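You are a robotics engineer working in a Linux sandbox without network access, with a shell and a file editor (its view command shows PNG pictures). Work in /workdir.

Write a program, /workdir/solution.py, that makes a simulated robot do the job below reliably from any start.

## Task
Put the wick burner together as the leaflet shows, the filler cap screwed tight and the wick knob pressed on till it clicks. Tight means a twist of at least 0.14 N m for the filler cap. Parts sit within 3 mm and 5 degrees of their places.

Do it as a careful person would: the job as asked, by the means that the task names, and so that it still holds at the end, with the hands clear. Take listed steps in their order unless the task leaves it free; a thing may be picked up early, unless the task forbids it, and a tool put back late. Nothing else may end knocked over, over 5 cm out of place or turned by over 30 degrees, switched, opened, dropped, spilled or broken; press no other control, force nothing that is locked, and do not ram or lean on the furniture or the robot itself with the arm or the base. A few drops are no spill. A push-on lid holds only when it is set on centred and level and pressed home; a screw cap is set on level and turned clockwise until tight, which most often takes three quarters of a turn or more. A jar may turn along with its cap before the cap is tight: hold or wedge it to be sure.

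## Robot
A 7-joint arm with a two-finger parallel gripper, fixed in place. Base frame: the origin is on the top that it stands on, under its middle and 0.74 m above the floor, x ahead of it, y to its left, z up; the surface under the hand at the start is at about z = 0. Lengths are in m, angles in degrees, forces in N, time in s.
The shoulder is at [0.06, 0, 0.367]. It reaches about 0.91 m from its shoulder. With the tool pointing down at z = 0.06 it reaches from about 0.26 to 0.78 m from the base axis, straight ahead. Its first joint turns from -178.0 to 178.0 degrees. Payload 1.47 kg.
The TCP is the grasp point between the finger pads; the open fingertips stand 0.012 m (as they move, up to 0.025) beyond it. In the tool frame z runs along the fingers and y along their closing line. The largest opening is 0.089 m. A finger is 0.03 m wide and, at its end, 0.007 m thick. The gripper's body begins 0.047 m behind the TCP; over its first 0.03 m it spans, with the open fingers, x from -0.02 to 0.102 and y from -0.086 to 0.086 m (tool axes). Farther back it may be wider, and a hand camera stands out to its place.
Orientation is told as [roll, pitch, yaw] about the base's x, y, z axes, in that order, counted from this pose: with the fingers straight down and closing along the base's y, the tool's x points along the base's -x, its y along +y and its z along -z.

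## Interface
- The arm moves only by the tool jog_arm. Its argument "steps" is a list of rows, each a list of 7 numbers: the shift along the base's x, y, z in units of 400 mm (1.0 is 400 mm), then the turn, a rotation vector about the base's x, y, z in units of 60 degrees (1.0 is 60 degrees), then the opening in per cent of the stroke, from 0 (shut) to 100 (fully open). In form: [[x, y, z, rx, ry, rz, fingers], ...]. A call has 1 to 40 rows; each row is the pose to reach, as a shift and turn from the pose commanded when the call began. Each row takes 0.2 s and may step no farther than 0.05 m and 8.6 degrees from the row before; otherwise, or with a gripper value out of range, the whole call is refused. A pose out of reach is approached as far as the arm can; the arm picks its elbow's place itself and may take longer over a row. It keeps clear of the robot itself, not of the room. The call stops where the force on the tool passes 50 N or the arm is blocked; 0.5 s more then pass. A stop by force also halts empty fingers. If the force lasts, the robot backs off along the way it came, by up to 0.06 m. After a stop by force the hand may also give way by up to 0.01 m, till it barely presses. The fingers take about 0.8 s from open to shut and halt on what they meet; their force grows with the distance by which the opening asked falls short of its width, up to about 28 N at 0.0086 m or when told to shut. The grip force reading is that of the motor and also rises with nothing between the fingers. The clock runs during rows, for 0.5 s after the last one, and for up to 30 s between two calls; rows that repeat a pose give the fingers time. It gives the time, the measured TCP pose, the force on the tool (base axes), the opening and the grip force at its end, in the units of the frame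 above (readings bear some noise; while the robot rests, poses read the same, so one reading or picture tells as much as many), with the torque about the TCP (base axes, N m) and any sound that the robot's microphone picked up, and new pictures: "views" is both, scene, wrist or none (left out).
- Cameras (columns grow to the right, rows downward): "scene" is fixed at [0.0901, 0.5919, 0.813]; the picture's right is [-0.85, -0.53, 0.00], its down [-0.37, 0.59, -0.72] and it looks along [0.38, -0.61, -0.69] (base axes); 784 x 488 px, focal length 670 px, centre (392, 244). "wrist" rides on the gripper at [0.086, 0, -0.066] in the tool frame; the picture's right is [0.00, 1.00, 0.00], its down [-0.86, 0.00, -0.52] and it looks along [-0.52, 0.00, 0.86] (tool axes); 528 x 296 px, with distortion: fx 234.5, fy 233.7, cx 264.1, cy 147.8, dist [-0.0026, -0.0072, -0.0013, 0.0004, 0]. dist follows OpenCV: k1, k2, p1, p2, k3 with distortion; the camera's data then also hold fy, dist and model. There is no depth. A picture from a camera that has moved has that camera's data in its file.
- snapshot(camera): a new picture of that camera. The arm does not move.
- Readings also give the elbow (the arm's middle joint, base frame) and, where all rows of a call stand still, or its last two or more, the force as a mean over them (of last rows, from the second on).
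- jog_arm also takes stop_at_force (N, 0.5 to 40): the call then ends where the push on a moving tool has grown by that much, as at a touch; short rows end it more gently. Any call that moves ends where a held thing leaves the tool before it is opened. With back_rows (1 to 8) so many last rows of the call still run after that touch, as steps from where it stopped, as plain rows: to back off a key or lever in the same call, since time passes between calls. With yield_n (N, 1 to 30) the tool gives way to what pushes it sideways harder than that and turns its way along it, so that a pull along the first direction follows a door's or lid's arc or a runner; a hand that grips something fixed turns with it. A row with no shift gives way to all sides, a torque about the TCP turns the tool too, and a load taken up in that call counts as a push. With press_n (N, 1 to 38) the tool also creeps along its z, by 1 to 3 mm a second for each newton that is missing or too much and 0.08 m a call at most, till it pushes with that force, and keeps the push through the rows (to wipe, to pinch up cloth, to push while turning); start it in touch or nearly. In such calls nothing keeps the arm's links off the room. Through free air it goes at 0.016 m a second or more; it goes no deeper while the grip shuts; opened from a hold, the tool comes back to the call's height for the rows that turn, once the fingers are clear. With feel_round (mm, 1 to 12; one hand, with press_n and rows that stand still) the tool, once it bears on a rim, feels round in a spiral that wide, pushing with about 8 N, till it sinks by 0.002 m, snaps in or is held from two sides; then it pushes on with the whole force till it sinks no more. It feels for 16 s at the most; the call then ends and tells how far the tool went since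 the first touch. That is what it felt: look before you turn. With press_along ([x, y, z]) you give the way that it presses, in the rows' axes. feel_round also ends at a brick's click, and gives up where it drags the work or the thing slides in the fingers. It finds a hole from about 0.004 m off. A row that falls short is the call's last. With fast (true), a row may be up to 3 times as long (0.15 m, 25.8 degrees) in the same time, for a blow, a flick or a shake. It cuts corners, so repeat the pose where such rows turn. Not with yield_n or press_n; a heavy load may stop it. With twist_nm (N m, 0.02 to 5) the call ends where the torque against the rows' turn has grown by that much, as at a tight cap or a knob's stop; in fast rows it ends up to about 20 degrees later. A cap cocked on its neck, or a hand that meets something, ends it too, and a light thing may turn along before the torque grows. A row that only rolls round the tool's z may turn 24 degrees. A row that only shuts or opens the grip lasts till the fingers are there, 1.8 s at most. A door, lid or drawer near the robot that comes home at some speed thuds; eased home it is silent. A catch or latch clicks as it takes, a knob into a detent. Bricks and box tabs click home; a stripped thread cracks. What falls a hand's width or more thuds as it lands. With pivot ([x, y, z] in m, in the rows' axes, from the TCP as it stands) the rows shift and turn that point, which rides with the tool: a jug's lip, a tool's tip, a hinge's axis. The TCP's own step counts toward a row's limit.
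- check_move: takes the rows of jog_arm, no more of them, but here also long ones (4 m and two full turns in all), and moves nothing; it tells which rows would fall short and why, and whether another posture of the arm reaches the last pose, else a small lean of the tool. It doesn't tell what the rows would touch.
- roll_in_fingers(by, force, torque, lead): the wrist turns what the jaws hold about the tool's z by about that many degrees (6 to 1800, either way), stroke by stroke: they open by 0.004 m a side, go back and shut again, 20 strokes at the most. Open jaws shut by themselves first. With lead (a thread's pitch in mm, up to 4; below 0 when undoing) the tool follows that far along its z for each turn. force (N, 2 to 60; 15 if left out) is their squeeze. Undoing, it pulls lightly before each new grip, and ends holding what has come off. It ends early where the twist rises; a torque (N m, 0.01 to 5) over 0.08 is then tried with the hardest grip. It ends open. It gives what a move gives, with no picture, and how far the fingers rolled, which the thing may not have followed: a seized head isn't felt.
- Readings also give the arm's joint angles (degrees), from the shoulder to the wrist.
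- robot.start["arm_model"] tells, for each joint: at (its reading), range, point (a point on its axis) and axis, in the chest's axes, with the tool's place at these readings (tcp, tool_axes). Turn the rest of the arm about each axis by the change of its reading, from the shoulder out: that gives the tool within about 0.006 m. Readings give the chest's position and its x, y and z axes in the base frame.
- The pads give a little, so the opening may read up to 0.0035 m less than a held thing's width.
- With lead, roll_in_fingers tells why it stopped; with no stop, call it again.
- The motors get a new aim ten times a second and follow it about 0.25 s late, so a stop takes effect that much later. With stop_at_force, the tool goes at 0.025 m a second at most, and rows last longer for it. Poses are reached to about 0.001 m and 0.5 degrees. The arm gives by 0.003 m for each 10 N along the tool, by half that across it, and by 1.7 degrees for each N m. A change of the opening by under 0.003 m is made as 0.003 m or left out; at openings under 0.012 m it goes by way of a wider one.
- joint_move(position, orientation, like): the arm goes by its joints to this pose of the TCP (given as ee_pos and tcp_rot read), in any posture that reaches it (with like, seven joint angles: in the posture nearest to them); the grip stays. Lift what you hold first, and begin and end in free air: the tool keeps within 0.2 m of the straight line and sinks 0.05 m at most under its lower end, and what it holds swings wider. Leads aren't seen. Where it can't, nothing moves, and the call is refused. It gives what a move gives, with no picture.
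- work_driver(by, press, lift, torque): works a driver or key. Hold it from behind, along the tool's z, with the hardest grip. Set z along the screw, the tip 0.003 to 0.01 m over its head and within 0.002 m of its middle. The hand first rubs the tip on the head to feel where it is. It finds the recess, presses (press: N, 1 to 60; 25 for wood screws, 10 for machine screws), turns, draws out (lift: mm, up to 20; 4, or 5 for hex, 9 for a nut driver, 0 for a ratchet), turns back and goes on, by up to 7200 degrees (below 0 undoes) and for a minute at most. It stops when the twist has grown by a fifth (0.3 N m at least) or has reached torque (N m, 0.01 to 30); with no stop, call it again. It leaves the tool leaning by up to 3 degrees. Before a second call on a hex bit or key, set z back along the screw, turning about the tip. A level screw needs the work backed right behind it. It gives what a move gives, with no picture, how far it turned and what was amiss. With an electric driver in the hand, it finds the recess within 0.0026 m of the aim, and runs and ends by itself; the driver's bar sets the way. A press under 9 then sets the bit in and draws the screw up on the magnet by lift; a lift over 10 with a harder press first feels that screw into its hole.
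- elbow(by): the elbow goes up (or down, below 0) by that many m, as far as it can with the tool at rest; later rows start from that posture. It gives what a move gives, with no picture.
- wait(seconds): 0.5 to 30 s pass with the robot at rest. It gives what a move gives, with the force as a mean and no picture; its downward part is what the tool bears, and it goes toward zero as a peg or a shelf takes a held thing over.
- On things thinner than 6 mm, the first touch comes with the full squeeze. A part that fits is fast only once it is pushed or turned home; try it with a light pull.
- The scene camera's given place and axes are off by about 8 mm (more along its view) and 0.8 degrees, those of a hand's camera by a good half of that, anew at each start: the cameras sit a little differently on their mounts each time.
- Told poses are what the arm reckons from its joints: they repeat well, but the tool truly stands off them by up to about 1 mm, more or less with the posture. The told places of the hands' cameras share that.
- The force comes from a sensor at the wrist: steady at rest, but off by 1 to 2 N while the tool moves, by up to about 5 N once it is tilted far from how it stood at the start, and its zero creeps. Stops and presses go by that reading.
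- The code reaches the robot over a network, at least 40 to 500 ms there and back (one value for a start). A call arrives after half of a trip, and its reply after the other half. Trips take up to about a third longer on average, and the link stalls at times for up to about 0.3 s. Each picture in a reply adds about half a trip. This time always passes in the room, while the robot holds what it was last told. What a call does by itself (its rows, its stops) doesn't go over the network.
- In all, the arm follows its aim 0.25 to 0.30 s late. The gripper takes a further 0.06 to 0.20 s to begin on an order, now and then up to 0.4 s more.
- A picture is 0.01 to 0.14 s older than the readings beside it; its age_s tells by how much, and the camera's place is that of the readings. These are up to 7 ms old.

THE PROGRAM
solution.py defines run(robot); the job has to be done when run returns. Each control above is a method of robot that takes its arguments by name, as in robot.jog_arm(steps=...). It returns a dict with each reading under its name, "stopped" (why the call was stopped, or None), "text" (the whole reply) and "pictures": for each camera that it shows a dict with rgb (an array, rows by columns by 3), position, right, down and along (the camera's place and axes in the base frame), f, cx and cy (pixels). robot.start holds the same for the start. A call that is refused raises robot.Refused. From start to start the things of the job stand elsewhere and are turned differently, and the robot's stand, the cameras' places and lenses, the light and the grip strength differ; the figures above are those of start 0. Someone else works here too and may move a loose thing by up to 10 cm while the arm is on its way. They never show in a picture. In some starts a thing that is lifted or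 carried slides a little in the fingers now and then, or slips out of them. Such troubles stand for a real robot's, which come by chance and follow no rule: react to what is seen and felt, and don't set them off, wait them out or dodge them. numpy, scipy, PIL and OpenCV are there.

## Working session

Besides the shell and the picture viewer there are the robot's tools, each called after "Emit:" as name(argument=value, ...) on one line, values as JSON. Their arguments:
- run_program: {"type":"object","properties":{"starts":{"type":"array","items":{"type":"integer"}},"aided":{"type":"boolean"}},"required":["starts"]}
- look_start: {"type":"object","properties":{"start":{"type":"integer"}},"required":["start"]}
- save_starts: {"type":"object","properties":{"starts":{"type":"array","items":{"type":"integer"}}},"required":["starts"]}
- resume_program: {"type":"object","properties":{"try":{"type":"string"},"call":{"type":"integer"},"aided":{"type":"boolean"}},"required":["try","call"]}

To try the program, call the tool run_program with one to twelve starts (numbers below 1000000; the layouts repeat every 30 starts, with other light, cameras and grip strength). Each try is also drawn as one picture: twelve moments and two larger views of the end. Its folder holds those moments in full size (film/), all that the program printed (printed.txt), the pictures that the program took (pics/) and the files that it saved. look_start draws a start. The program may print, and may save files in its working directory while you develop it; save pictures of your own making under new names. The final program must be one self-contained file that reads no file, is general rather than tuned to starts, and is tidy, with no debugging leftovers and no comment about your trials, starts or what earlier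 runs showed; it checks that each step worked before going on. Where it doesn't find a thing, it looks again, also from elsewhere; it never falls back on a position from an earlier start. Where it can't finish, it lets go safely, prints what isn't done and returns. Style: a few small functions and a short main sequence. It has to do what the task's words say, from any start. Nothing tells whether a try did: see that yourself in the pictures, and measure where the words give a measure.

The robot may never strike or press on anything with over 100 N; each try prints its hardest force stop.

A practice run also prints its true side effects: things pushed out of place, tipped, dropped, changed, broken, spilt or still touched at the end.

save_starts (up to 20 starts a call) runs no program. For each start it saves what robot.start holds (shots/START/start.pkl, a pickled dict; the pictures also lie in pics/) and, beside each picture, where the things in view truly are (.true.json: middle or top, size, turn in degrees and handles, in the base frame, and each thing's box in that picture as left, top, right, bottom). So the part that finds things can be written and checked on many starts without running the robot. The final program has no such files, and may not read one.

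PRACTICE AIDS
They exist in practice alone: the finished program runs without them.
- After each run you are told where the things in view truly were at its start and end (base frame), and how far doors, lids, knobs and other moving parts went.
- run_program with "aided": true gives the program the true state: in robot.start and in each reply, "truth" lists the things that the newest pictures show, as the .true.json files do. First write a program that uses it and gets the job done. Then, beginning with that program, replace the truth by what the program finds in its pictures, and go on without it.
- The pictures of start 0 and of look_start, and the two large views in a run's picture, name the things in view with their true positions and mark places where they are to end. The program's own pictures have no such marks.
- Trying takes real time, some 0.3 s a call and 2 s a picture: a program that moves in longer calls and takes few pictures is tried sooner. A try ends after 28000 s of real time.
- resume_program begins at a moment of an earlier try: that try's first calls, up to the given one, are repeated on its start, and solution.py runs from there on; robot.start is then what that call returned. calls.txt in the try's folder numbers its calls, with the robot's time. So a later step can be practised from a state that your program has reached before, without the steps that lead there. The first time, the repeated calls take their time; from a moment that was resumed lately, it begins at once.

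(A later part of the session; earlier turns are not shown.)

View /workdir/tmp/a.png

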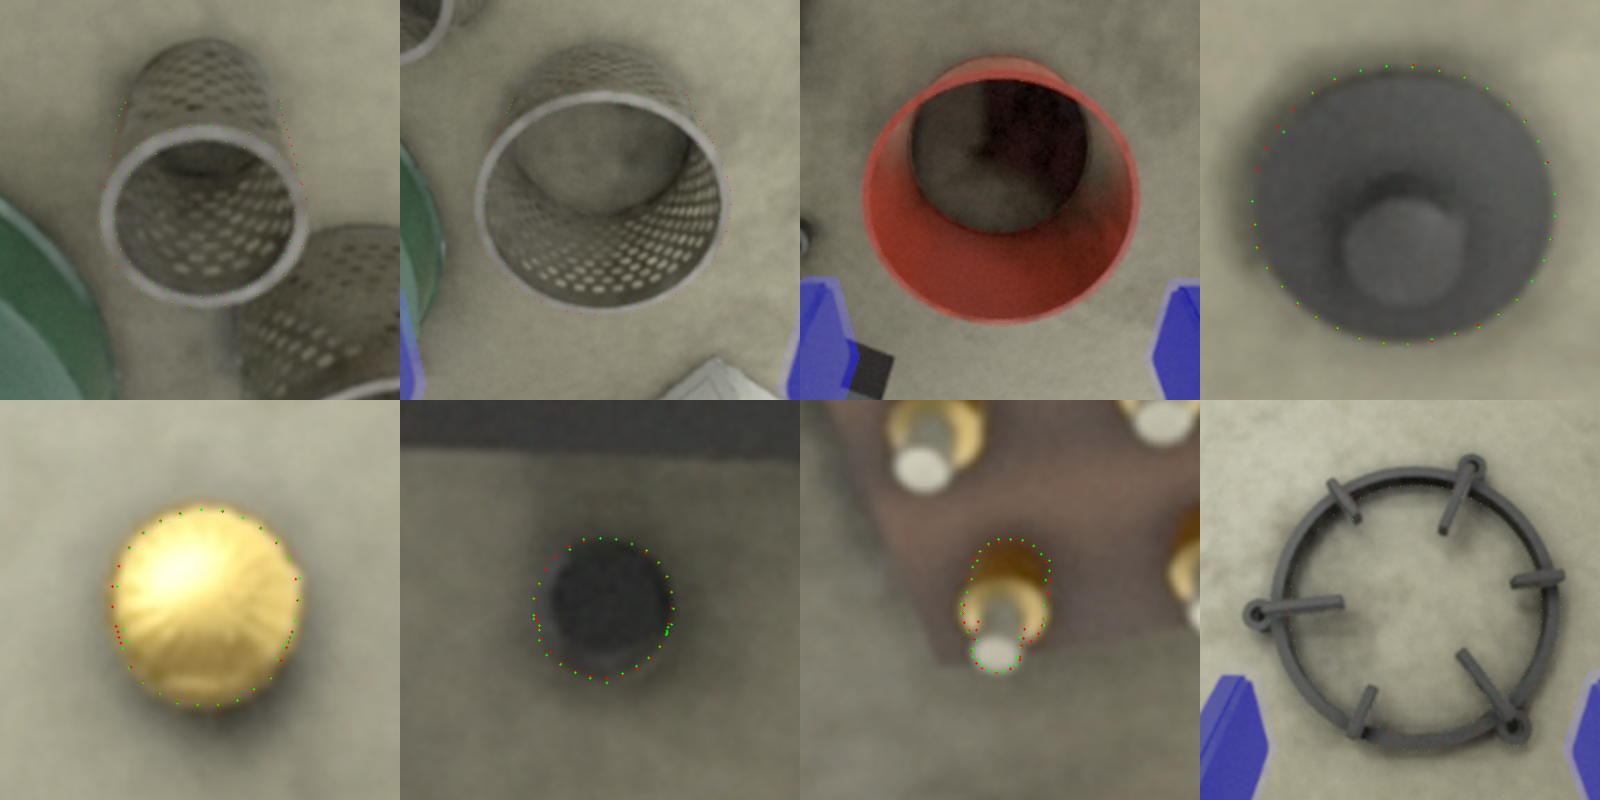

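```bash
cd /workdir; cat dev/p0_head.py dev/p1_shapes.py dev/p2_vision.py
```

```text
"""Assembles the wick burner in the leaflet's order: wicks, filler cap, knob, sleeves, spreader, shield, pan support.

Lengths are in m and angles in degrees. A pose is [x, y, z, rotation vector] in the base frame, with the
origin at the middle of a part's foot. The hand is aimed by its heading (the way its camera sticks out) and
its lean about the closing line (above 0 the camera rises).
"""
from collections import namedtuple

import cv2
import numpy as np
from scipy.optimize import least_squares
from scipy.spatial.transform import Rotation

UP = np.array([0.0, 0.0, 1.0])


class Trouble(Exception):
    """A step did not work."""


def turn(vector):
    return Rotation.from_rotvec(vector, degrees=True).as_matrix()


def polar(radius, angle, z=0.0):
    angle = np.radians(angle)
    return np.stack(np.broadcast_arrays(radius * np.cos(angle), radius * np.sin(angle), z), -1)


def bearing(vector):
    return np.degrees(np.arctan2(vector[1], vector[0]))


def wrap(angle, period=360):
    return (angle + period / 2) % period - period / 2


def apart(a, b):
    """Level distance."""
    return np.linalg.norm(np.asarray(a)[..., :2] - np.asarray(b)[..., :2], axis=-1)


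def upright(point, yaw=0.0):
    return np.array([*point[:3], 0.0, 0.0, yaw])


def placed(points, pose):
    return np.asarray(points) @ turn(pose[3:]).T + pose[:3]


# ---------------------------------------------------------------- the parts' shapes

Solid = namedtuple("Solid", "r z0 z1 at bore", defaults=(np.zeros(3), 0.0))
Shape = namedtuple("Shape", "solids edges")
LIGHT = np.ones(3) / 3
DARK = -LIGHT
BRASS = np.array([0.5, 0.3, -0.8])
RED = np.array([1.0, -1.0, 0.0])
GREEN = -RED


def rim(r, z, tone, half=0, at=np.zeros(3)):
    """A level circle with more of tone inside it; half keeps the part that faces the eye (1) or faces away (-1)."""
    outward = polar(1, np.linspace(0, 360, int(16 + 800 * r), endpoint=False))
    points = at + r * outward + z * UP

    def edge(eye):
        keep = half * ((eye - points) * outward).sum(1) >= 0
        return points[keep], np.cross(UP, outward[keep]), outward[keep], np.tile(tone, (keep.sum(), 1))
    return edge


def line(start, end, outward, tone):
    count = int(3 + 150 * np.linalg.norm(end - start))
    along = (end - start) / np.linalg.norm(end - start)
    return np.linspace(start, end, count), *(np.tile(v, (count, 1)) for v in (along, outward, tone))


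def flanks(r, z0, z1, tone, at=np.zeros(3)):
    """The two lines that bound an upright cylinder as the eye sees it."""
    def edge(eye):
        spread = np.degrees(np.arccos(min(1.0, r / apart(eye, at))))
        sides = polar(1, bearing(eye - at) + np.array([-spread, spread]))
        lines = [line(at + r * side + z0 * UP, at + r * side + z1 * UP, side, tone) for side in sides]
        return [np.concatenate(part)[:None if spread else 0] for part in zip(*lines)]
    return edge


def blade(angle, r0, r1, z0, z1, thickness):
    """The two long edges of a dark, upright plate that runs along a radius."""
    def edge(eye):
        lines = []
        for side in polar(1, angle + np.array([-90, 90])):
            z = z0 if eye @ side > thickness / 2 else z1
            lines.append(line(*(polar(np.array([r0, r1]), angle, z) + side * thickness / 2), side, DARK))
        return [np.concatenate(part) for part in zip(*lines)]
    return edge


# ---------------------------------------------------------------- seeing

class Shot:
    """A picture with its camera. mount is the camera's true offset: shift and turn in its own axes."""

    def __init__(self, picture, mount=np.zeros(6), hidden=()):
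        self.data, self.mount = picture, mount
        self.rgb = cv2.GaussianBlur(picture["rgb"].astype(np.float32), (0, 0), 0.6)
        self.free = np.zeros(self.rgb.shape[:2], np.uint8)
        self.free[3:-3, 3:-3] = 1
        for corners in hidden:
            hull = cv2.convexHull(np.int32(self.project(corners).round()))
            cv2.fillConvexPoly(self.free, hull, 0)
            cv2.polylines(self.free, [hull], True, 0, 5)

    def camera(self, mount=None):
        mount = self.mount if mount is None else mount
        axes = np.array([self.data[k] for k in ("right", "down", "along")]).T
        return self.data["position"] + axes @ mount[:3], axes @ turn(mount[3:])

    def project(self, points, mount=None):
        eye, axes = self.camera(mount)
        seen = (points - eye) @ axes
        x, y = np.moveaxis(np.clip(seen[..., :2] / np.maximum(seen[..., 2:], 1e-3), -1.6, 1.6), -1, 0)
        k1, k2, p1, p2, k3 = self.data.get("dist", np.zeros(5))
        r2 = x * x + y * y
        gain = 1 + r2 * (k1 + r2 * (k2 + r2 * k3))
        column = self.data["f"] * (x * gain + 2 * p1 * x * y + p2 * (r2 + 2 * x * x))
        row = self.data.get("fy", self.data["f"]) * (y * gain + p1 * (r2 + 2 * y * y) + 2 * p2 * x * y)
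        return np.stack([column + self.data["cx"], row + self.data["cy"]], -1)

    def colour(self, pixels):
        return cv2.remap(self.rgb, pixels.astype(np.float32), None, cv2.INTER_LINEAR, borderMode=cv2.BORDER_REPLICATE)

    def shows(self, pixels):
        return cv2.remap(self.free, pixels.astype(np.float32), None, cv2.INTER_NEAREST) > 0

    def contrast(self, pixels, normals, tones, width):
        """How much more of its tone the inner side of each edge has, from -1 to 1."""
        step = np.log((self.colour(pixels - width * normals) + 8) / (self.colour(pixels + width * normals) + 8))
        return np.tanh((step * tones).sum(-1) / 0.15)


def inside(points, solids, margin=0.0):
    """Which points lie in any of the solids."""
    hit = np.zeros(points.shape[:-1], bool)
    for s in solids:
        radius = apart(points, s.at)
        hit |= (radius < s.r + margin) & (radius > s.bore - margin if s.bore else True) \
            & (points[..., 2] > s.z0 - margin) & (points[..., 2] < s.z1 + margin)
    return hit


def outline(shape, pose, shot):
    """The edges that a shot shows of a shape: points in the shape's frame, outward normals in the picture, tones."""
    eye = (shot.camera()[0] - pose[:3]) @ turn(pose[3:])
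    points, along, outward, tones = (np.concatenate(part) for part in zip(*(edge(eye) for edge in shape.edges)))
    rays = (eye - points) / np.linalg.norm(eye - points, axis=1, keepdims=True)
    sight = points[:, None] + rays[:, None] * (0.001 * 1.09 ** np.arange(56))[:, None]
    pixels, ahead, beside = (shot.project(placed(points + 1e-4 * d, pose)) for d in (0, along, outward))
    normals = (ahead - pixels)[:, ::-1] * [1, -1]
    normals *= np.sign(((beside - pixels) * normals).sum(1, keepdims=True))
    normals /= np.linalg.norm(normals, axis=1, keepdims=True) + 1e-12
    clear = ~inside(sight, shape.solids, -3e-4).any(1)
    return points[clear], normals[clear], tones[clear]


def match(shape, pose, shots, shifts=np.zeros((1, 3))):
    """How well the shape's edges show, up to 1, at each shift from the pose. Unseen edges count for little."""
    total, weight = 0.0, 1e-9
    for shot in shots:
        points, normals, tones = outline(shape, pose, shot)
        if len(points):
            pixels = shot.project(placed(points, pose) + shifts[:, None])
            shown = shot.shows(pixels)
            total = total + (shot.contrast(pixels, normals, tones, 1.2) * shown).mean(1)
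            weight = weight + shown.mean(1)
    return total / np.maximum(weight, 0.5) + np.zeros(len(shifts))


def search(shape, shots, middle, span, step, yaws=(0,)):
    """The upright poses at which the shape shows best within span of middle: (match, pose), best first."""
    def grid(count, pitch):
        ticks = (np.arange(count) - (count - 1) / 2) * pitch
        return np.array([(x, y, 0) for x in ticks for y in ticks])

    count = int(np.ceil(min(2 * span, 0.06) / step))
    shifts, found = grid(count, step), []
    for tile in grid(int(np.ceil(2 * span / (count * step))), count * step):
        for yaw in yaws:
            pose = upright(middle[:3] + tile, yaw)
            scores = match(shape, pose, shots, shifts)
            found.append((scores.max(), upright(pose[:3] + shifts[scores.argmax()], yaw)))
    return sorted(found, key=lambda entry: -entry[0])


def trace(shape, pose, shot, reach):
    """Pairs points of the shape's outline with the nearest fitting edge pixels within reach."""
    points, normals, tones = outline(shape, pose, shot)
    offsets = np.arange(-reach, reach + 0.1, 0.25)
    across = normals[:, None]
    pixels = shot.project(placed(points, pose))[:, None] + offsets[:, None] * across
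    if not len(points):
        return points, normals, normals
    slope = np.linalg.norm(shot.colour(pixels - 0.6 * across) - shot.colour(pixels + 0.6 * across), axis=-1)
    peak = (slope[:, 1:-1] >= slope[:, :-2]) & (slope[:, 1:-1] > slope[:, 2:])
    fitting = shot.contrast(pixels, across, tones[:, None], 1.0) > 0.25
    merit = (slope * fitting * shot.shows(pixels) / (1 + (offsets / reach) ** 2))[:, 1:-1] * peak
    each, best = np.arange(len(points)), merit.argmax(1) + 1
    before, top, after = (slope[each, best + k] for k in (-1, 0, 1))
    nudge = 0.125 * (after - before) / np.maximum(2 * top - before - after, 1e-6)
    good = merit.max(1) > 3
    return points[good], normals[good], (pixels[each, best] + nudge[:, None] * normals)[good]


def refine(shape, pose, shots, freedom, reaches=(4, 2.5, 1.5, 1.5), calibrate=False):
    """Fits the pose to the pictures. Each row of freedom is a way in which it may differ, at its likely size.

    With calibrate, the shots' mount is fitted too.
    """
    rows = np.array(freedom, float)
    start, mount = pose, shots[0].mount.copy()
    leeway = np.diag([0.004] * 3 + [0.5] * 3)[:6 * calibrate]

    def unpack(x):
        change = x[:len(rows)] @ rows
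        angles = Rotation.from_matrix(turn(change[3:]) @ turn(start[3:])).as_rotvec(degrees=True)
        return np.r_[start[:3] + change[:3], angles], mount + x[len(rows):] @ leeway

    def misfit(x):
        trial, trial_mount = unpack(x)
        return np.concatenate([((shot.project(placed(points, trial), trial_mount) - pixels) * normals).sum(1)
                               for shot, (points, normals, pixels) in zip(shots, pairs)] + [0.5 * x])

    x = np.zeros(len(rows) + len(leeway))
    for reach in reaches:
        pairs = [trace(shape, pose, shot, reach) for shot in shots]
        x = least_squares(misfit, x, loss="soft_l1", f_scale=0.2 * reach, diff_step=None, xtol=1e-4).x
        pose, shots[0].mount[:] = unpack(x)
    return pose
```

```bash
cd /workdir; cat dev/p3_arm.py dev/devlog.py dev/e5.py
```

```text
# ---------------------------------------------------------------- the arm

STROKE = 0.089
HIGH = 0.30
SHOULDER = np.array([0.06, 0.0, 0.367])
LENS, GAZE = np.array([0.086, 0.0, -0.066]), np.array([-0.515, 0.0, 0.857])


def attitude(heading, lean=0.0):
    """The tool's axes, as columns."""
    return turn(heading * UP) @ np.diag([1.0, -1.0, -1.0]) @ turn([0, lean, 0])


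def heading_of(axes):
    return bearing(axes[:, 1]) + 90


def outward_of(tcp, axes):
    """The bearing of the wrist from the shoulder. With the heading along it, the last joint is in mid range."""
    return bearing(tcp - 0.27 * axes[:, 2] - SHOULDER)


def fingertip(gap):
    """How far the fingers reach beyond the TCP."""
    return np.sqrt(0.055 ** 2 - (gap / 2 - 0.009) ** 2) - 0.030


def finger_boxes(gap):
    """Boxes (low corner, high corner) in the tool frame that enclose both fingers and their links."""
    tip, y = fingertip(gap), gap / 2
    one = [([-0.015, y, tip - 0.018], [0.015, y + 0.007, tip]),
           ([-0.016, y, tip - 0.038], [0.016, y + 0.013, tip - 0.018]),
           ([-0.017, y, tip - 0.052], [0.017, y + 0.028, tip - 0.038]),
           ([-0.020, y, -0.085], [0.020, y + 0.040, tip - 0.052])]
    return [np.array(box) * [1, side, 1] for box in one for side in (1, -1)]


def box_points(box, pitch):
    ticks = [np.linspace(a, b, 2 + int(abs(b - a) / pitch)) for a, b in zip(*box)]
    return np.stack(np.meshgrid(*ticks), -1).reshape(-1, 3)


class Arm:
    def __init__(self, robot):
        self.robot, self.reply, self.opening = robot, robot.start, STROKE
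        self.mount = np.zeros(6)

    @property
    def tcp(self):
        return np.array(self.reply["ee_pos"])

    @property
    def axes(self):
        return Rotation.from_euler("xyz", self.reply["tcp_rot"], degrees=True).as_matrix() @ np.diag([-1, 1, -1])

    @property
    def gap(self):
        return self.reply["finger_gap"]

    def path(self, stops, pace, sweep=8.0):
        """Poses on straight lines through the stops, turning the way round that the last joint allows."""
        tcp, axes, poses = self.tcp, self.axes, []
        outward, joint = outward_of(tcp, axes), self.reply["joint angles"][6]
        heading = outward - joint + wrap(heading_of(axes) - outward + joint)
        for end, end_axes in stops:
            outward = outward_of(end, end_axes)
            spin = outward + wrap(heading_of(end_axes) - outward) - heading
            spin = wrap(spin) if abs(wrap(spin)) < 5 else spin
            tilt = Rotation.from_matrix((turn(spin * UP) @ axes).T @ end_axes).as_rotvec(degrees=True)
            count = int(max(np.linalg.norm(end - tcp) / pace, (abs(spin) + np.linalg.norm(tilt)) / sweep)) + 1
            poses += [(tcp + s * (end - tcp), turn(s * spin * UP) @ axes @ turn(s * tilt))
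                      for s in np.arange(1, count + 1) / count]
            tcp, axes, heading = end, end_axes, heading + spin
        return poses

    def rows(self, poses):
        return [[*((tcp - self.tcp) / 0.4).tolist(),
                 *(Rotation.from_matrix(axes @ self.axes.T).as_rotvec(degrees=True) / 60).tolist(),
                 float(np.clip(100 * self.opening / STROKE, 0, 100))] for tcp, axes in poses]

    def reaches(self, stops):
        return "every row is in reach" in self.robot.check_move(steps=self.rows(self.path(stops, 0.2, 45)))["text"]

    def follow(self, stops, pace=0.035, rest=0, **options):
        """Moves through the stops. Tells whether it got there without being stopped."""
        poses = self.path(stops, pace)
        poses += poses[-1:] * rest
        while poses:
            count = 40 if pace < 0.01 else 18
            self.reply = self.robot.jog_arm(steps=self.rows(poses[:count]), **options)
            if self.reply["stopped"] or "out of reach" in self.reply["text"]:
                return False
            poses = poses[count:]
        return True

    def move(self, tcp, axes=None, **options):
        return self.follow([(tcp, self.axes if axes is None else axes)], **options)

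    def route(self, tcp, axes):
        """Stops that lead to a pose over the top of everything."""
        def raised(point):
            return np.array([point[0], point[1], max(point[2], HIGH)])
        return [(raised(self.tcp), self.axes), (raised(tcp), axes), (tcp, axes)]

    def travel(self, tcp, axes):
        rise, over, down = self.route(tcp, axes)
        arrived = self.follow([rise, over])
        wrist = self.tcp - 0.27 * self.axes[:, 2] - SHOULDER
        if abs(np.cross(wrist, self.reply["elbow"] - SHOULDER)[2]) > 0.1 * np.linalg.norm(wrist[:2]):
            self.reply = self.robot.elbow(by=0.15)
        return (arrived or self.follow([over])) and self.follow([down], rest=1)

    def set_opening(self, opening):
        self.opening = opening
        self.reply = self.robot.jog_arm(steps=self.rows([(self.tcp, self.axes)] * 3))

    def shot(self):
        """A picture from the hand camera, with the fingers masked."""
        picture = self.robot.snapshot(camera="wrist")["pictures"]["wrist"]
        fingers = [self.tcp + box_points(box, 1) @ self.axes.T for box in finger_boxes(self.gap)]
        return Shot(picture, self.mount, fingers)

    def view(self, point, heading, lean, distance):
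        """Looks at a point from a distance."""
        axes = attitude(heading, lean)
        self.travel(point - axes @ (LENS + distance * GAZE), axes)
        return self.shot()


import pickle
LOG=[]
def things(rep):
    D={}
    for t in rep.get('truth',[]): D.setdefault(t['name'],[]).append(t)
    return D
class Spy:
    def __init__(s,robot): s._r=robot; s.start=robot.start; s.Refused=robot.Refused; s.last=robot.start; s.tag=''; s.n=0; s.verbose=False
    def __getattr__(s,name):
        f=getattr(s._r,name)
        def g(**kw):
            rep=f(**kw); s.n+=1
            if name=='snapshot':
                LOG.append((s.tag,dict(s.last,pictures=rep['pictures'],truth=rep.get('truth'),call=s.n)))
            elif name!='check_move':
                s.last=rep
                extra=[l for l in rep['text'].split('\n') if l.split(':')[0] not in ('time_s','ee_pos','tcp_rot','force','ft_torque','finger_gap','grip_force','joint angles','elbow','chest position','chest axes','mean force',"joints allow a turn about the tool's z of")]
                if s.verbose or extra: print('  #%d %s t=%.0f'%(s.n,name[:4],rep['time_s']),rep['ee_pos'],rep['tcp_rot'],'F',rep['force'],'T',rep['ft_torque'],'gap',rep['finger_gap'],rep['grip_force'],{k:v for k,v in kw.items() if k!='steps'} or '',extra or '')
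            return rep
        return g
def dump(): pickle.dump(LOG,open('log.pkl','wb'))
def run(robot):
    robot=Spy(robot); arm=Arm(robot); T=things(robot.start)
    P=lambda n,i=0: np.array(T[n][i]['centre'])*[1,1,0]
    LOG.append(('start',robot.start))
    c=P('stove tank'); az=bearing(c-SHOULDER); u=T['stove tank'][0]['yaw']+180
    arm.move(np.r_[arm.tcp[:2],0.38]); 
    def view(tag,*a): robot.tag=tag; arm.view(*a); print(tag,arm.reply['time_s'],arm.tcp,arm.reply['joint angles'])
    view('first',c+0.06*UP,az,10,0.33)
    for rel,lean,d in ((-110,-10,0.25),(-35,15,0.23),(40,0,0.24),(115,15,0.23)): view('tank',c+0.075*UP,az+rel,lean,d)
    view('near',c+polar(0.24,u+180)+polar(0.03,u+90),u+90,20,0.45)
    view('near',c+polar(0.24,u+180)+polar(0.03,u+90),u,15,0.45)
    view('far',c+polar(0.26,u)+polar(0.03,u+90),u,28,0.43)
    view('far',c+polar(0.22,u)+polar(0.03,u+90),u+50,20,0.43)
    for n,z,d in (('narrow burner sleeve',0.06,0.17),('wide burner sleeve',0.06,0.19),('flame spreader',0.015,0.22),('filler cap',0.01,0.2),('pan support',0.01,0.22),('wind shield',0.08,0.2)):
        if n not in T: continue
        p=P(n); a=bearing(p-SHOULDER); far=np.linalg.norm(p)>0.78
        for rel,lean in (((0,35),(25,50),(-25,45)) if far else ((0,25),(60,5)) if n!='wind shield' else ((0,0),(60,10))):
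            view(n,p+z*UP,a+rel,lean,d)
    p=np.mean([P('stove wick',i) for i in range(len(T['stove wick']))],0); a=bearing(p-SHOULDER)
    for rel,lean in ((0,-10),(70,0)): view('wick',p+0.03*UP,a+rel,lean,0.2)
    if 'wick knob' in T:
        p=P('wick knob')
        for h,lean in ((bearing(p)+195,45),(bearing(p)+10,-15)): view('knob',p+0.01*UP,h,lean,0.24)
    arm.travel(c+0.3*UP,attitude(az))
    dump()
```

```bash
cd /workdir; cat tmp/ba2.py tmp/ba3.py tmp/dims.py tmp/mont.py tmp/lg.py; ls runs
```

```text
exec(open('/workdir/tmp/dims.py').read())
import copy
def fit_dims(make,D,groups,free,iters=4,intr=False,reach=2.0,verbose=True,fixmount=False):
    """groups: list of dict(shots,pose,mount). linearised BA on dims + pose(x,y,yaw) + mount"""
    names=list(free)
    for it in range(iters):
        shape=make(D); rows=[];rhs=[];ids=[]
        nG=len(groups); nP=len(names)+nG*9+3
        pert=[make({**D,n:D[n]+1e-5}) for n in names]
        for gi,g in enumerate(groups):
            pose=g['pose']
            for si,s in enumerate(g['shots']):
                eye=(s.camera()[0]-pose[:3])@turn(pose[3:])
                for k,e in enumerate(shape.edges):
                    P=e(eye)[0]
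                    if not len(P): continue
                    pts,n,px=trace(Shape(shape.solids,[e]),pose,s,reach)
                    if not len(pts): continue
                    idx=np.linalg.norm(pts[:,None]-P[None],axis=2).argmin(1)
                    u=s.project(placed(pts,pose)); J=np.zeros((len(pts),nP)); f=lambda v:((v-u)*n).sum(1)
                    for j,ps in enumerate(pert):
                        Q=ps.edges[k](eye)[0]
                        if len(Q)==len(P): J[:,j]=f(s.project(placed(Q[idx],pose)))*100
                    o=len(names)+gi*9
                    for j,d in enumerate(([1e-3,0,0,0,0,0],[0,1e-3,0,0,0,0],[0,0,0,0,0,.1])): J[:,o+j]=f(s.project(placed(pts,pose+d)))
                    if not fixmount:
                      for j in range(6):
                        d=np.zeros(6); d[j]=1e-3 if j<3 else 0.1; J[:,o+3+j]=f(s.project(placed(pts,pose),s.mount+d))
                    if intr:
                        J[:,-3]=((u-[s.data['cx'],s.data['cy']])*n).sum(1)*0.01; J[:,-2]=n[:,0]; J[:,-1]=n[:,1]
                    rows.append(J); rhs.append(f(px)); ids.append(np.c_[np.full(len(pts),gi),np.full(len(pts),si),np.full(len(pts),k),n])
        A=np.vstack(rows); b=np.concatenate(rhs); ids=np.vstack(ids); w=np.ones(len(b))
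        for _ in range(8):
            x=np.linalg.solve(A.T@(A*w[:,None])+0.02*np.eye(nP),A.T@(w*b)); r=b-A@x; w=1/(1+(r/0.4)**2)
        for j,nm in enumerate(names): D[nm]+=x[j]*1e-3
        for gi,g in enumerate(groups):
            o=len(names)+gi*9; g['pose']=g['pose']+[x[o]*1e-3,x[o+1]*1e-3,0,0,0,x[o+2]*.1]; g['shots'][0].mount[:]+=x[o+3:o+9]*[1e-3,1e-3,1e-3,.1,.1,.1]
            if intr:
                for s in g['shots']: s.data['f']*=1+x[-3]*.01; s.data['fy']*=1+x[-3]*.01; s.data['cx']+=x[-2]; s.data['cy']+=x[-1]
    if verbose:
        print({k:round(float(D[k])*1e3,2) for k in names},'mad',np.median(np.abs(r)).round(3))
        for gi,g in enumerate(groups):
            s=g['shots'][0]; print(g['pose'].round(4),s.mount.round(4),[round(s.data[k],2) for k in('f','cx','cy')])
            out=[]
            for si in range(len(g['shots'])):
                m=(ids[:,0]==gi)&(ids[:,1]==si); N=ids[m,3:]
                if m.sum()>5: out.append(np.linalg.solve(N.T@(N*w[m,None]),N.T@(w[m]*r[m])).round(2).tolist())
            print('  per-view shift px',out)
        print('  per-edge mad',[float(np.median(np.abs(r[ids[:,2]==k])).round(2)) if (ids[:,2]==k).any() else None for k in range(len(shape.edges))])
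    return D
def tank(D):
    TUBES=polar(D['rt'],30+60*np.arange(6)); POSTS=polar(D['rp'],60+120*np.arange(3)); NECK=polar(D['rn'],120); SP=polar(D['rs'],0)
    sol=[Solid(D['R']-.001,0,D['Z']),Solid(D['do']-.0005,0.05,D['dz'],bore=D['di']),Solid(D['br'],0.05,D['bz']),Solid(D['nr'],0.05,D['nz'],NECK),Solid(0.003,0.05,0.07,SP)]+[Solid(D['to'],0.05,D['tz'],t) for t in TUBES]+[Solid(D['pr'],0.05,0.16,p) for p in POSTS]
    E=[rim(D['R'],D['Z'],GREEN,-1),rim(D['do'],D['dz'],RED,-1),rim(D['di'],D['dz'],DARK,-1),rim(D['br'],D['bz'],LIGHT),rim(D['nr'],D['nz'],BRASS,-1,NECK),rim(D['ur'],D['uz'],BRASS,0,SP),rim(D['sr'],D['sz'],LIGHT,0,SP)]
    E+=[rim(D['to'],D['tz'],LIGHT,0,t) for t in TUBES]+[rim(D['ti'],D['tz'],DARK,0,t) for t in TUBES]+[flanks(D['pr'],0.06,0.155,DARK,p) for p in POSTS]
    return Shape(sol,E)
D0=dict(rt=.0333,rp=.0825,rn=.086,rs=.086,R=.105,Z=.051,do=.0567,dz=.067,di=.047,br=.0183,bz=.0693,nr=.010,nz=.066,ur=.009,uz=.0567,sr=.0025,sz=.07,to=.008,ti=.005,tz=.0814,pr=.005)
def fingers(s): cv2.fillPoly(s.free,[np.array([[152,190],[174,190],[188,240],[165,296],[60,296],[100,265]]),np.array([[390,190],[366,190],[350,240],[372,296],[480,296],[440,265]])],0); return s
if __name__=='__main__':
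  for intr in (False,True):
    mount=np.array([-1.5e-3,-4e-4,-4.6e-3,-0.544,-0.13,-0.28])
    pics=[r['pictures']['wrist'] for run in ('005_start0','006_start0') for t,r in load(run) if t in('tank','spindle')]
    G=[dict(shots=[fingers(Shot(p,mount)) for p in pics],pose=upright([0.501,-0.1095,0],80.8))]
    fit_dims(tank,dict(D0),G,D0,intr=intr)
__name__='x'
exec(open('/workdir/tmp/ba2.py').read())
exec(open('/workdir/dev/p3_arm.py').read())
DT=dict(rt=.033,rp=.082,rn=.086,rs=.086,R=.1056,Z=.0492,do=.0564,dz=.0655,di=.0464,br=.0182,bz=.068,nr=.0097,nz=.0643,ur=.0091,uz=.0562,sr=.0022,sz=.0697,to=.008,ti=.005,tz=.08,pr=.0049)
def mkshot(r,mount):
    ax=Rotation.from_euler("xyz", r["tcp_rot"], degrees=True).as_matrix() @ np.diag([-1, 1, -1])
    return Shot(r['pictures']['wrist'],mount,[np.array(r['ee_pos'])+box_points(b,1)@ax.T for b in finger_boxes(r['finger_gap'])])
def tr(r,n): return [x for x in r['truth'] if x['name']==n]
RUNS={}
for run in ('008_start0','008_start17'):
    L=load(run); mount=np.zeros(6); rs=[r for t,r in L if t=='tank']; t=tr(rs[0],'stove tank')[0]
    shots=[mkshot(r,mount) for r in rs]
    pose=refine(tank(DT),upright([*t['centre'][:2],0],t['yaw']-90),shots,FLAT,(6,4,3,2,1.5,1.5),True)
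    print(run,pose.round(4),mount.round(4),t['centre'],t['yaw']-90); RUNS[run]=(L,mount)
def groups(tag,name,dyaw=0):
    G=[]
    for L,m in RUNS.values():
        rs=[r for t,r in L if t==tag and r['ee_pos'][2]<0.29]
        for t in tr(L[0][1],name):
            G.append(dict(shots=[mkshot(r,m) for r in rs],pose=upright([*t['centre'][:2],0],t['yaw']+dyaw)))
    return G
def sleeve(D,tone=LIGHT): return Shape([Solid(D['r'],0,D['h'],bore=D['b'])],[rim(D['r'],D['h'],tone,1),rim(D['r2'],D['h'],tone,-1),rim(D['b'],D['h'],DARK),flanks(D['rs'],0.01,D['h']-0.005,DARK)])
def shield(D): return Shape([Solid(D['r'],0,D['h'],bore=D['b'])],[rim(D['r'],D['h'],RED,-1),rim(D['b'],D['h'],DARK),flanks(D['rs'],0.005,D['h']-0.005,RED),rim(D['rf'],D['zf'],RED,1)])
def spreader(D): return Shape([Solid(D['r'],D['z0'],D['z']),Solid(0.011,0.01,0.024)],[rim(D['r'],D['z'],DARK,-1),rim(D['r'],D['z0'],DARK,1)])
def cap(D,tone=BRASS): return Shape([Solid(D['r'],0,D['h'])],[rim(D['r'],D['h'],tone,-1),rim(D['r'],D['z0'],tone,1),flanks(D['r'],0.002,D['h']-.002,tone)])
def wick(D): return Shape([Solid(D['r'],0.022,D['h']),Solid(D['rt'],0.03,D['ht'])],[rim(D['r'],D['h'],BRASS,-1),flanks(D['r'],0.024,D['h']-.001,BRASS),rim(D['rt'],D['ht'],LIGHT,-1),flanks(D['rt'],0.038,0.045,LIGHT),rim(D['r'],D['z0'],BRASS,1)])
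def support(D):
    EY=polar(D['re'],120*np.arange(3))
    return Shape([Solid(D['r'],0,D['h'],bore=D['b'])],[rim(D['r'],D['h'],DARK,-1),rim(D['r'],0,DARK,1),rim(D['b'],D['h'],LIGHT,1),rim(D['b'],0,LIGHT,-1)]+[blade(a,0.041,0.066,D['z0'],D['z1'],D['t']) for a in (0,120,240)]+[blade(a,0.054,0.066,D['z0'],D['z1'],D['t']) for a in (60,180,300)]+[rim(D['eo'],D['ez'],DARK,-1,e) for e in EY])
ims=[]
for tag,name,mk,D,dy in (('narrow burner sleeve',)*2+(sleeve,dict(r=.0245,r2=.0245,b=.0215,h=.072,rs=.024),0),('wide burner sleeve',)*2+(sleeve,dict(r=.045,r2=.045,b=.042,h=.078,rs=.0445),0),('wind shield',)*2+(shield,dict(r=.0625,b=.0595,h=.098,rs=.062,rf=.062,zf=0),0),
  ('flame spreader',)*2+(spreader,dict(r=.027,z=.012,z0=.009),0),('filler cap',)*2+(cap,dict(r=.015,h=.017,z0=0.001),0),('knob','wick knob',lambda D:cap(D,DARK),dict(r=.013,h=.02,z0=0.001),0),('wick','stove wick',wick,dict(r=.007,h=.034,rt=.004,ht=.046,z0=.022),0),
  ('pan support',)*2+(support,dict(r=.0765,b=.070,h=.012,re=.082,z0=.012,z1=.026,t=.005,eo=.008,ez=.012),90)):
    G=groups(tag,name,dy); print('==',tag)
    for g in G:
        if name=='pan support': g['pose']=search(mk(D),g['shots'],g['pose'],0.012,0.002,[g['pose'][5]])[0][1]
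        g['pose']=refine(mk(D),g['pose'],g['shots'],FLAT)
    import io,contextlib
    f=io.StringIO()
    with contextlib.redirect_stdout(f): fit_dims(mk,D,G,D,fixmount=True)
    o=f.getvalue().split('\n'); print(o[0]); print(o[-2]); print([g['pose'][[0,1,5]].round(4).tolist() for g in G[:3]]); print(o[2])
    ims.append(cv2.resize(show(mk(D),G[-1]['pose'],G[-1]['shots'][-1],6,{'wind shield':110,'pan support':110,'wide burner sleeve':90,'narrow burner sleeve':65}.get(tag,36)),(400,400),interpolation=cv2.INTER_AREA))
mont(ims,'/workdir/tmp/a.png',4,1)
import sys; sys.path.insert(0,'/workdir/tmp')
from lg import *
for f in ('p0_head','p1_shapes','p2_vision'): exec(open(f'/workdir/dev/{f}.py').read())
def show(shape,pose,shot,sc=3,half=None,gam=0.7,tr=True):
    im=cv2.resize((255*(shot.data['rgb'][...,::-1]/255.)**gam).astype(np.uint8),None,fx=sc,fy=sc,interpolation=cv2.INTER_CUBIC)
    pts,n,t=outline(shape,pose,shot); u=shot.project(placed(pts,pose))
    im[cv2.resize(shot.free,None,fx=sc,fy=sc,interpolation=cv2.INTER_NEAREST)==0,0]=160
    for q in (u+0.5)*sc-0.5: cv2.circle(im,(int(round(q[0])),int(round(q[1]))),1,(0,0,255),-1)
    if tr:
        for q in (trace(shape,pose,shot,1.5)[2]+0.5)*sc-0.5: cv2.circle(im,(int(round(q[0])),int(round(q[1]))),1,(0,255,0),-1)
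    if half:
        c=np.clip(((u.min(0)+u.max(0))/2).astype(int),half,np.array(shot.free.shape[::-1])-half); im=im[max(0,(c[1]-half)*sc):(c[1]+half)*sc,max(0,(c[0]-half)*sc):(c[0]+half)*sc]
    return im
def edge_dims(shape,pose,shots,names=None,reach=2.5):
    """per edge: best (dr,dz) by linear fit"""
    for k,e in enumerate(shape.edges):
        A=[];b=[];tot=0
        for s in shots:
            sh=Shape(shape.solids,[e])
            try: pts,n,px=trace(sh,pose,s,reach)
            except Exception as ex: continue
            if not len(pts): continue
            eye=(s.camera()[0]-pose[:3])@turn(pose[3:]); P,T,O,_=e(eye); tot+=len(outline(sh,pose,s)[0])
            O=O[np.linalg.norm(pts[:,None]-P[None],axis=2).argmin(1)]
            u=s.project(placed(pts,pose))
            A.append(np.c_[((s.project(placed(pts+1e-3*O,pose))-u)*n).sum(1),((s.project(placed(pts+1e-3*UP,pose))-u)*n).sum(1)]); b.append(((px-u)*n).sum(1))
        if not A: print(k,'none'); continue
        A=np.vstack(A);b=np.concatenate(b)
        r=least_squares(lambda x:np.r_[A@x-b,0.1*x],[0,0],loss='soft_l1',f_scale=0.3)
        print(k,names[k] if names else '','n',len(b),'/',tot,'dr,dz mm',r.x.round(2),'mad',np.median(np.abs(A@r.x-b)).round(2))
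FLAT=[[.01,0,0,0,0,0],[0,.01,0,0,0,0],[0,0,0,0,0,5]]
import cv2,sys,numpy as np
def mont(files,out,cols=2,sc=1.5,crop=None):
    ims=[]
    for f in files:
        im=cv2.imread(f) if isinstance(f,str) else f
        if crop: im=im[crop[1]:crop[3],crop[0]:crop[2]]
        im=cv2.resize(im,None,fx=sc,fy=sc,interpolation=cv2.INTER_CUBIC)
        if isinstance(f,str): cv2.putText(im,f.split('/')[-1][:-4],(3,14),0,0.5,(0,255,255),1)
        ims.append(im)
    h=max(i.shape[0] for i in ims); w=max(i.shape[1] for i in ims)
    ims=[cv2.copyMakeBorder(i,0,h-i.shape[0],0,w-i.shape[1],0) for i in ims]
    while len(ims)%cols: ims.append(np.zeros_like(ims[0]))
    cv2.imwrite(out,np.vstack([np.hstack(ims[i:i+cols]) for i in range(0,len(ims),cols)]))
if __name__=='__main__':
    mont(sys.argv[3:],'/workdir/tmp/a.png',int(sys.argv[1]),float(sys.argv[2]))
import pickle,sys,cv2,numpy as np
sys.path.insert(0,'/workdir/tmp')
from mont import mont
def load(run): return pickle.load(open(f'/workdir/runs/{run}/log.pkl','rb'))
def bgr(rep,cam='wrist',gam=1.0):
    im=rep['pictures'][cam]['rgb'][...,::-1]
    return (255*(im/255.)**gam).astype(np.uint8)
002_start1
004_start0
005_start0
006_start0
007_start17
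008_start0
008_start17
```

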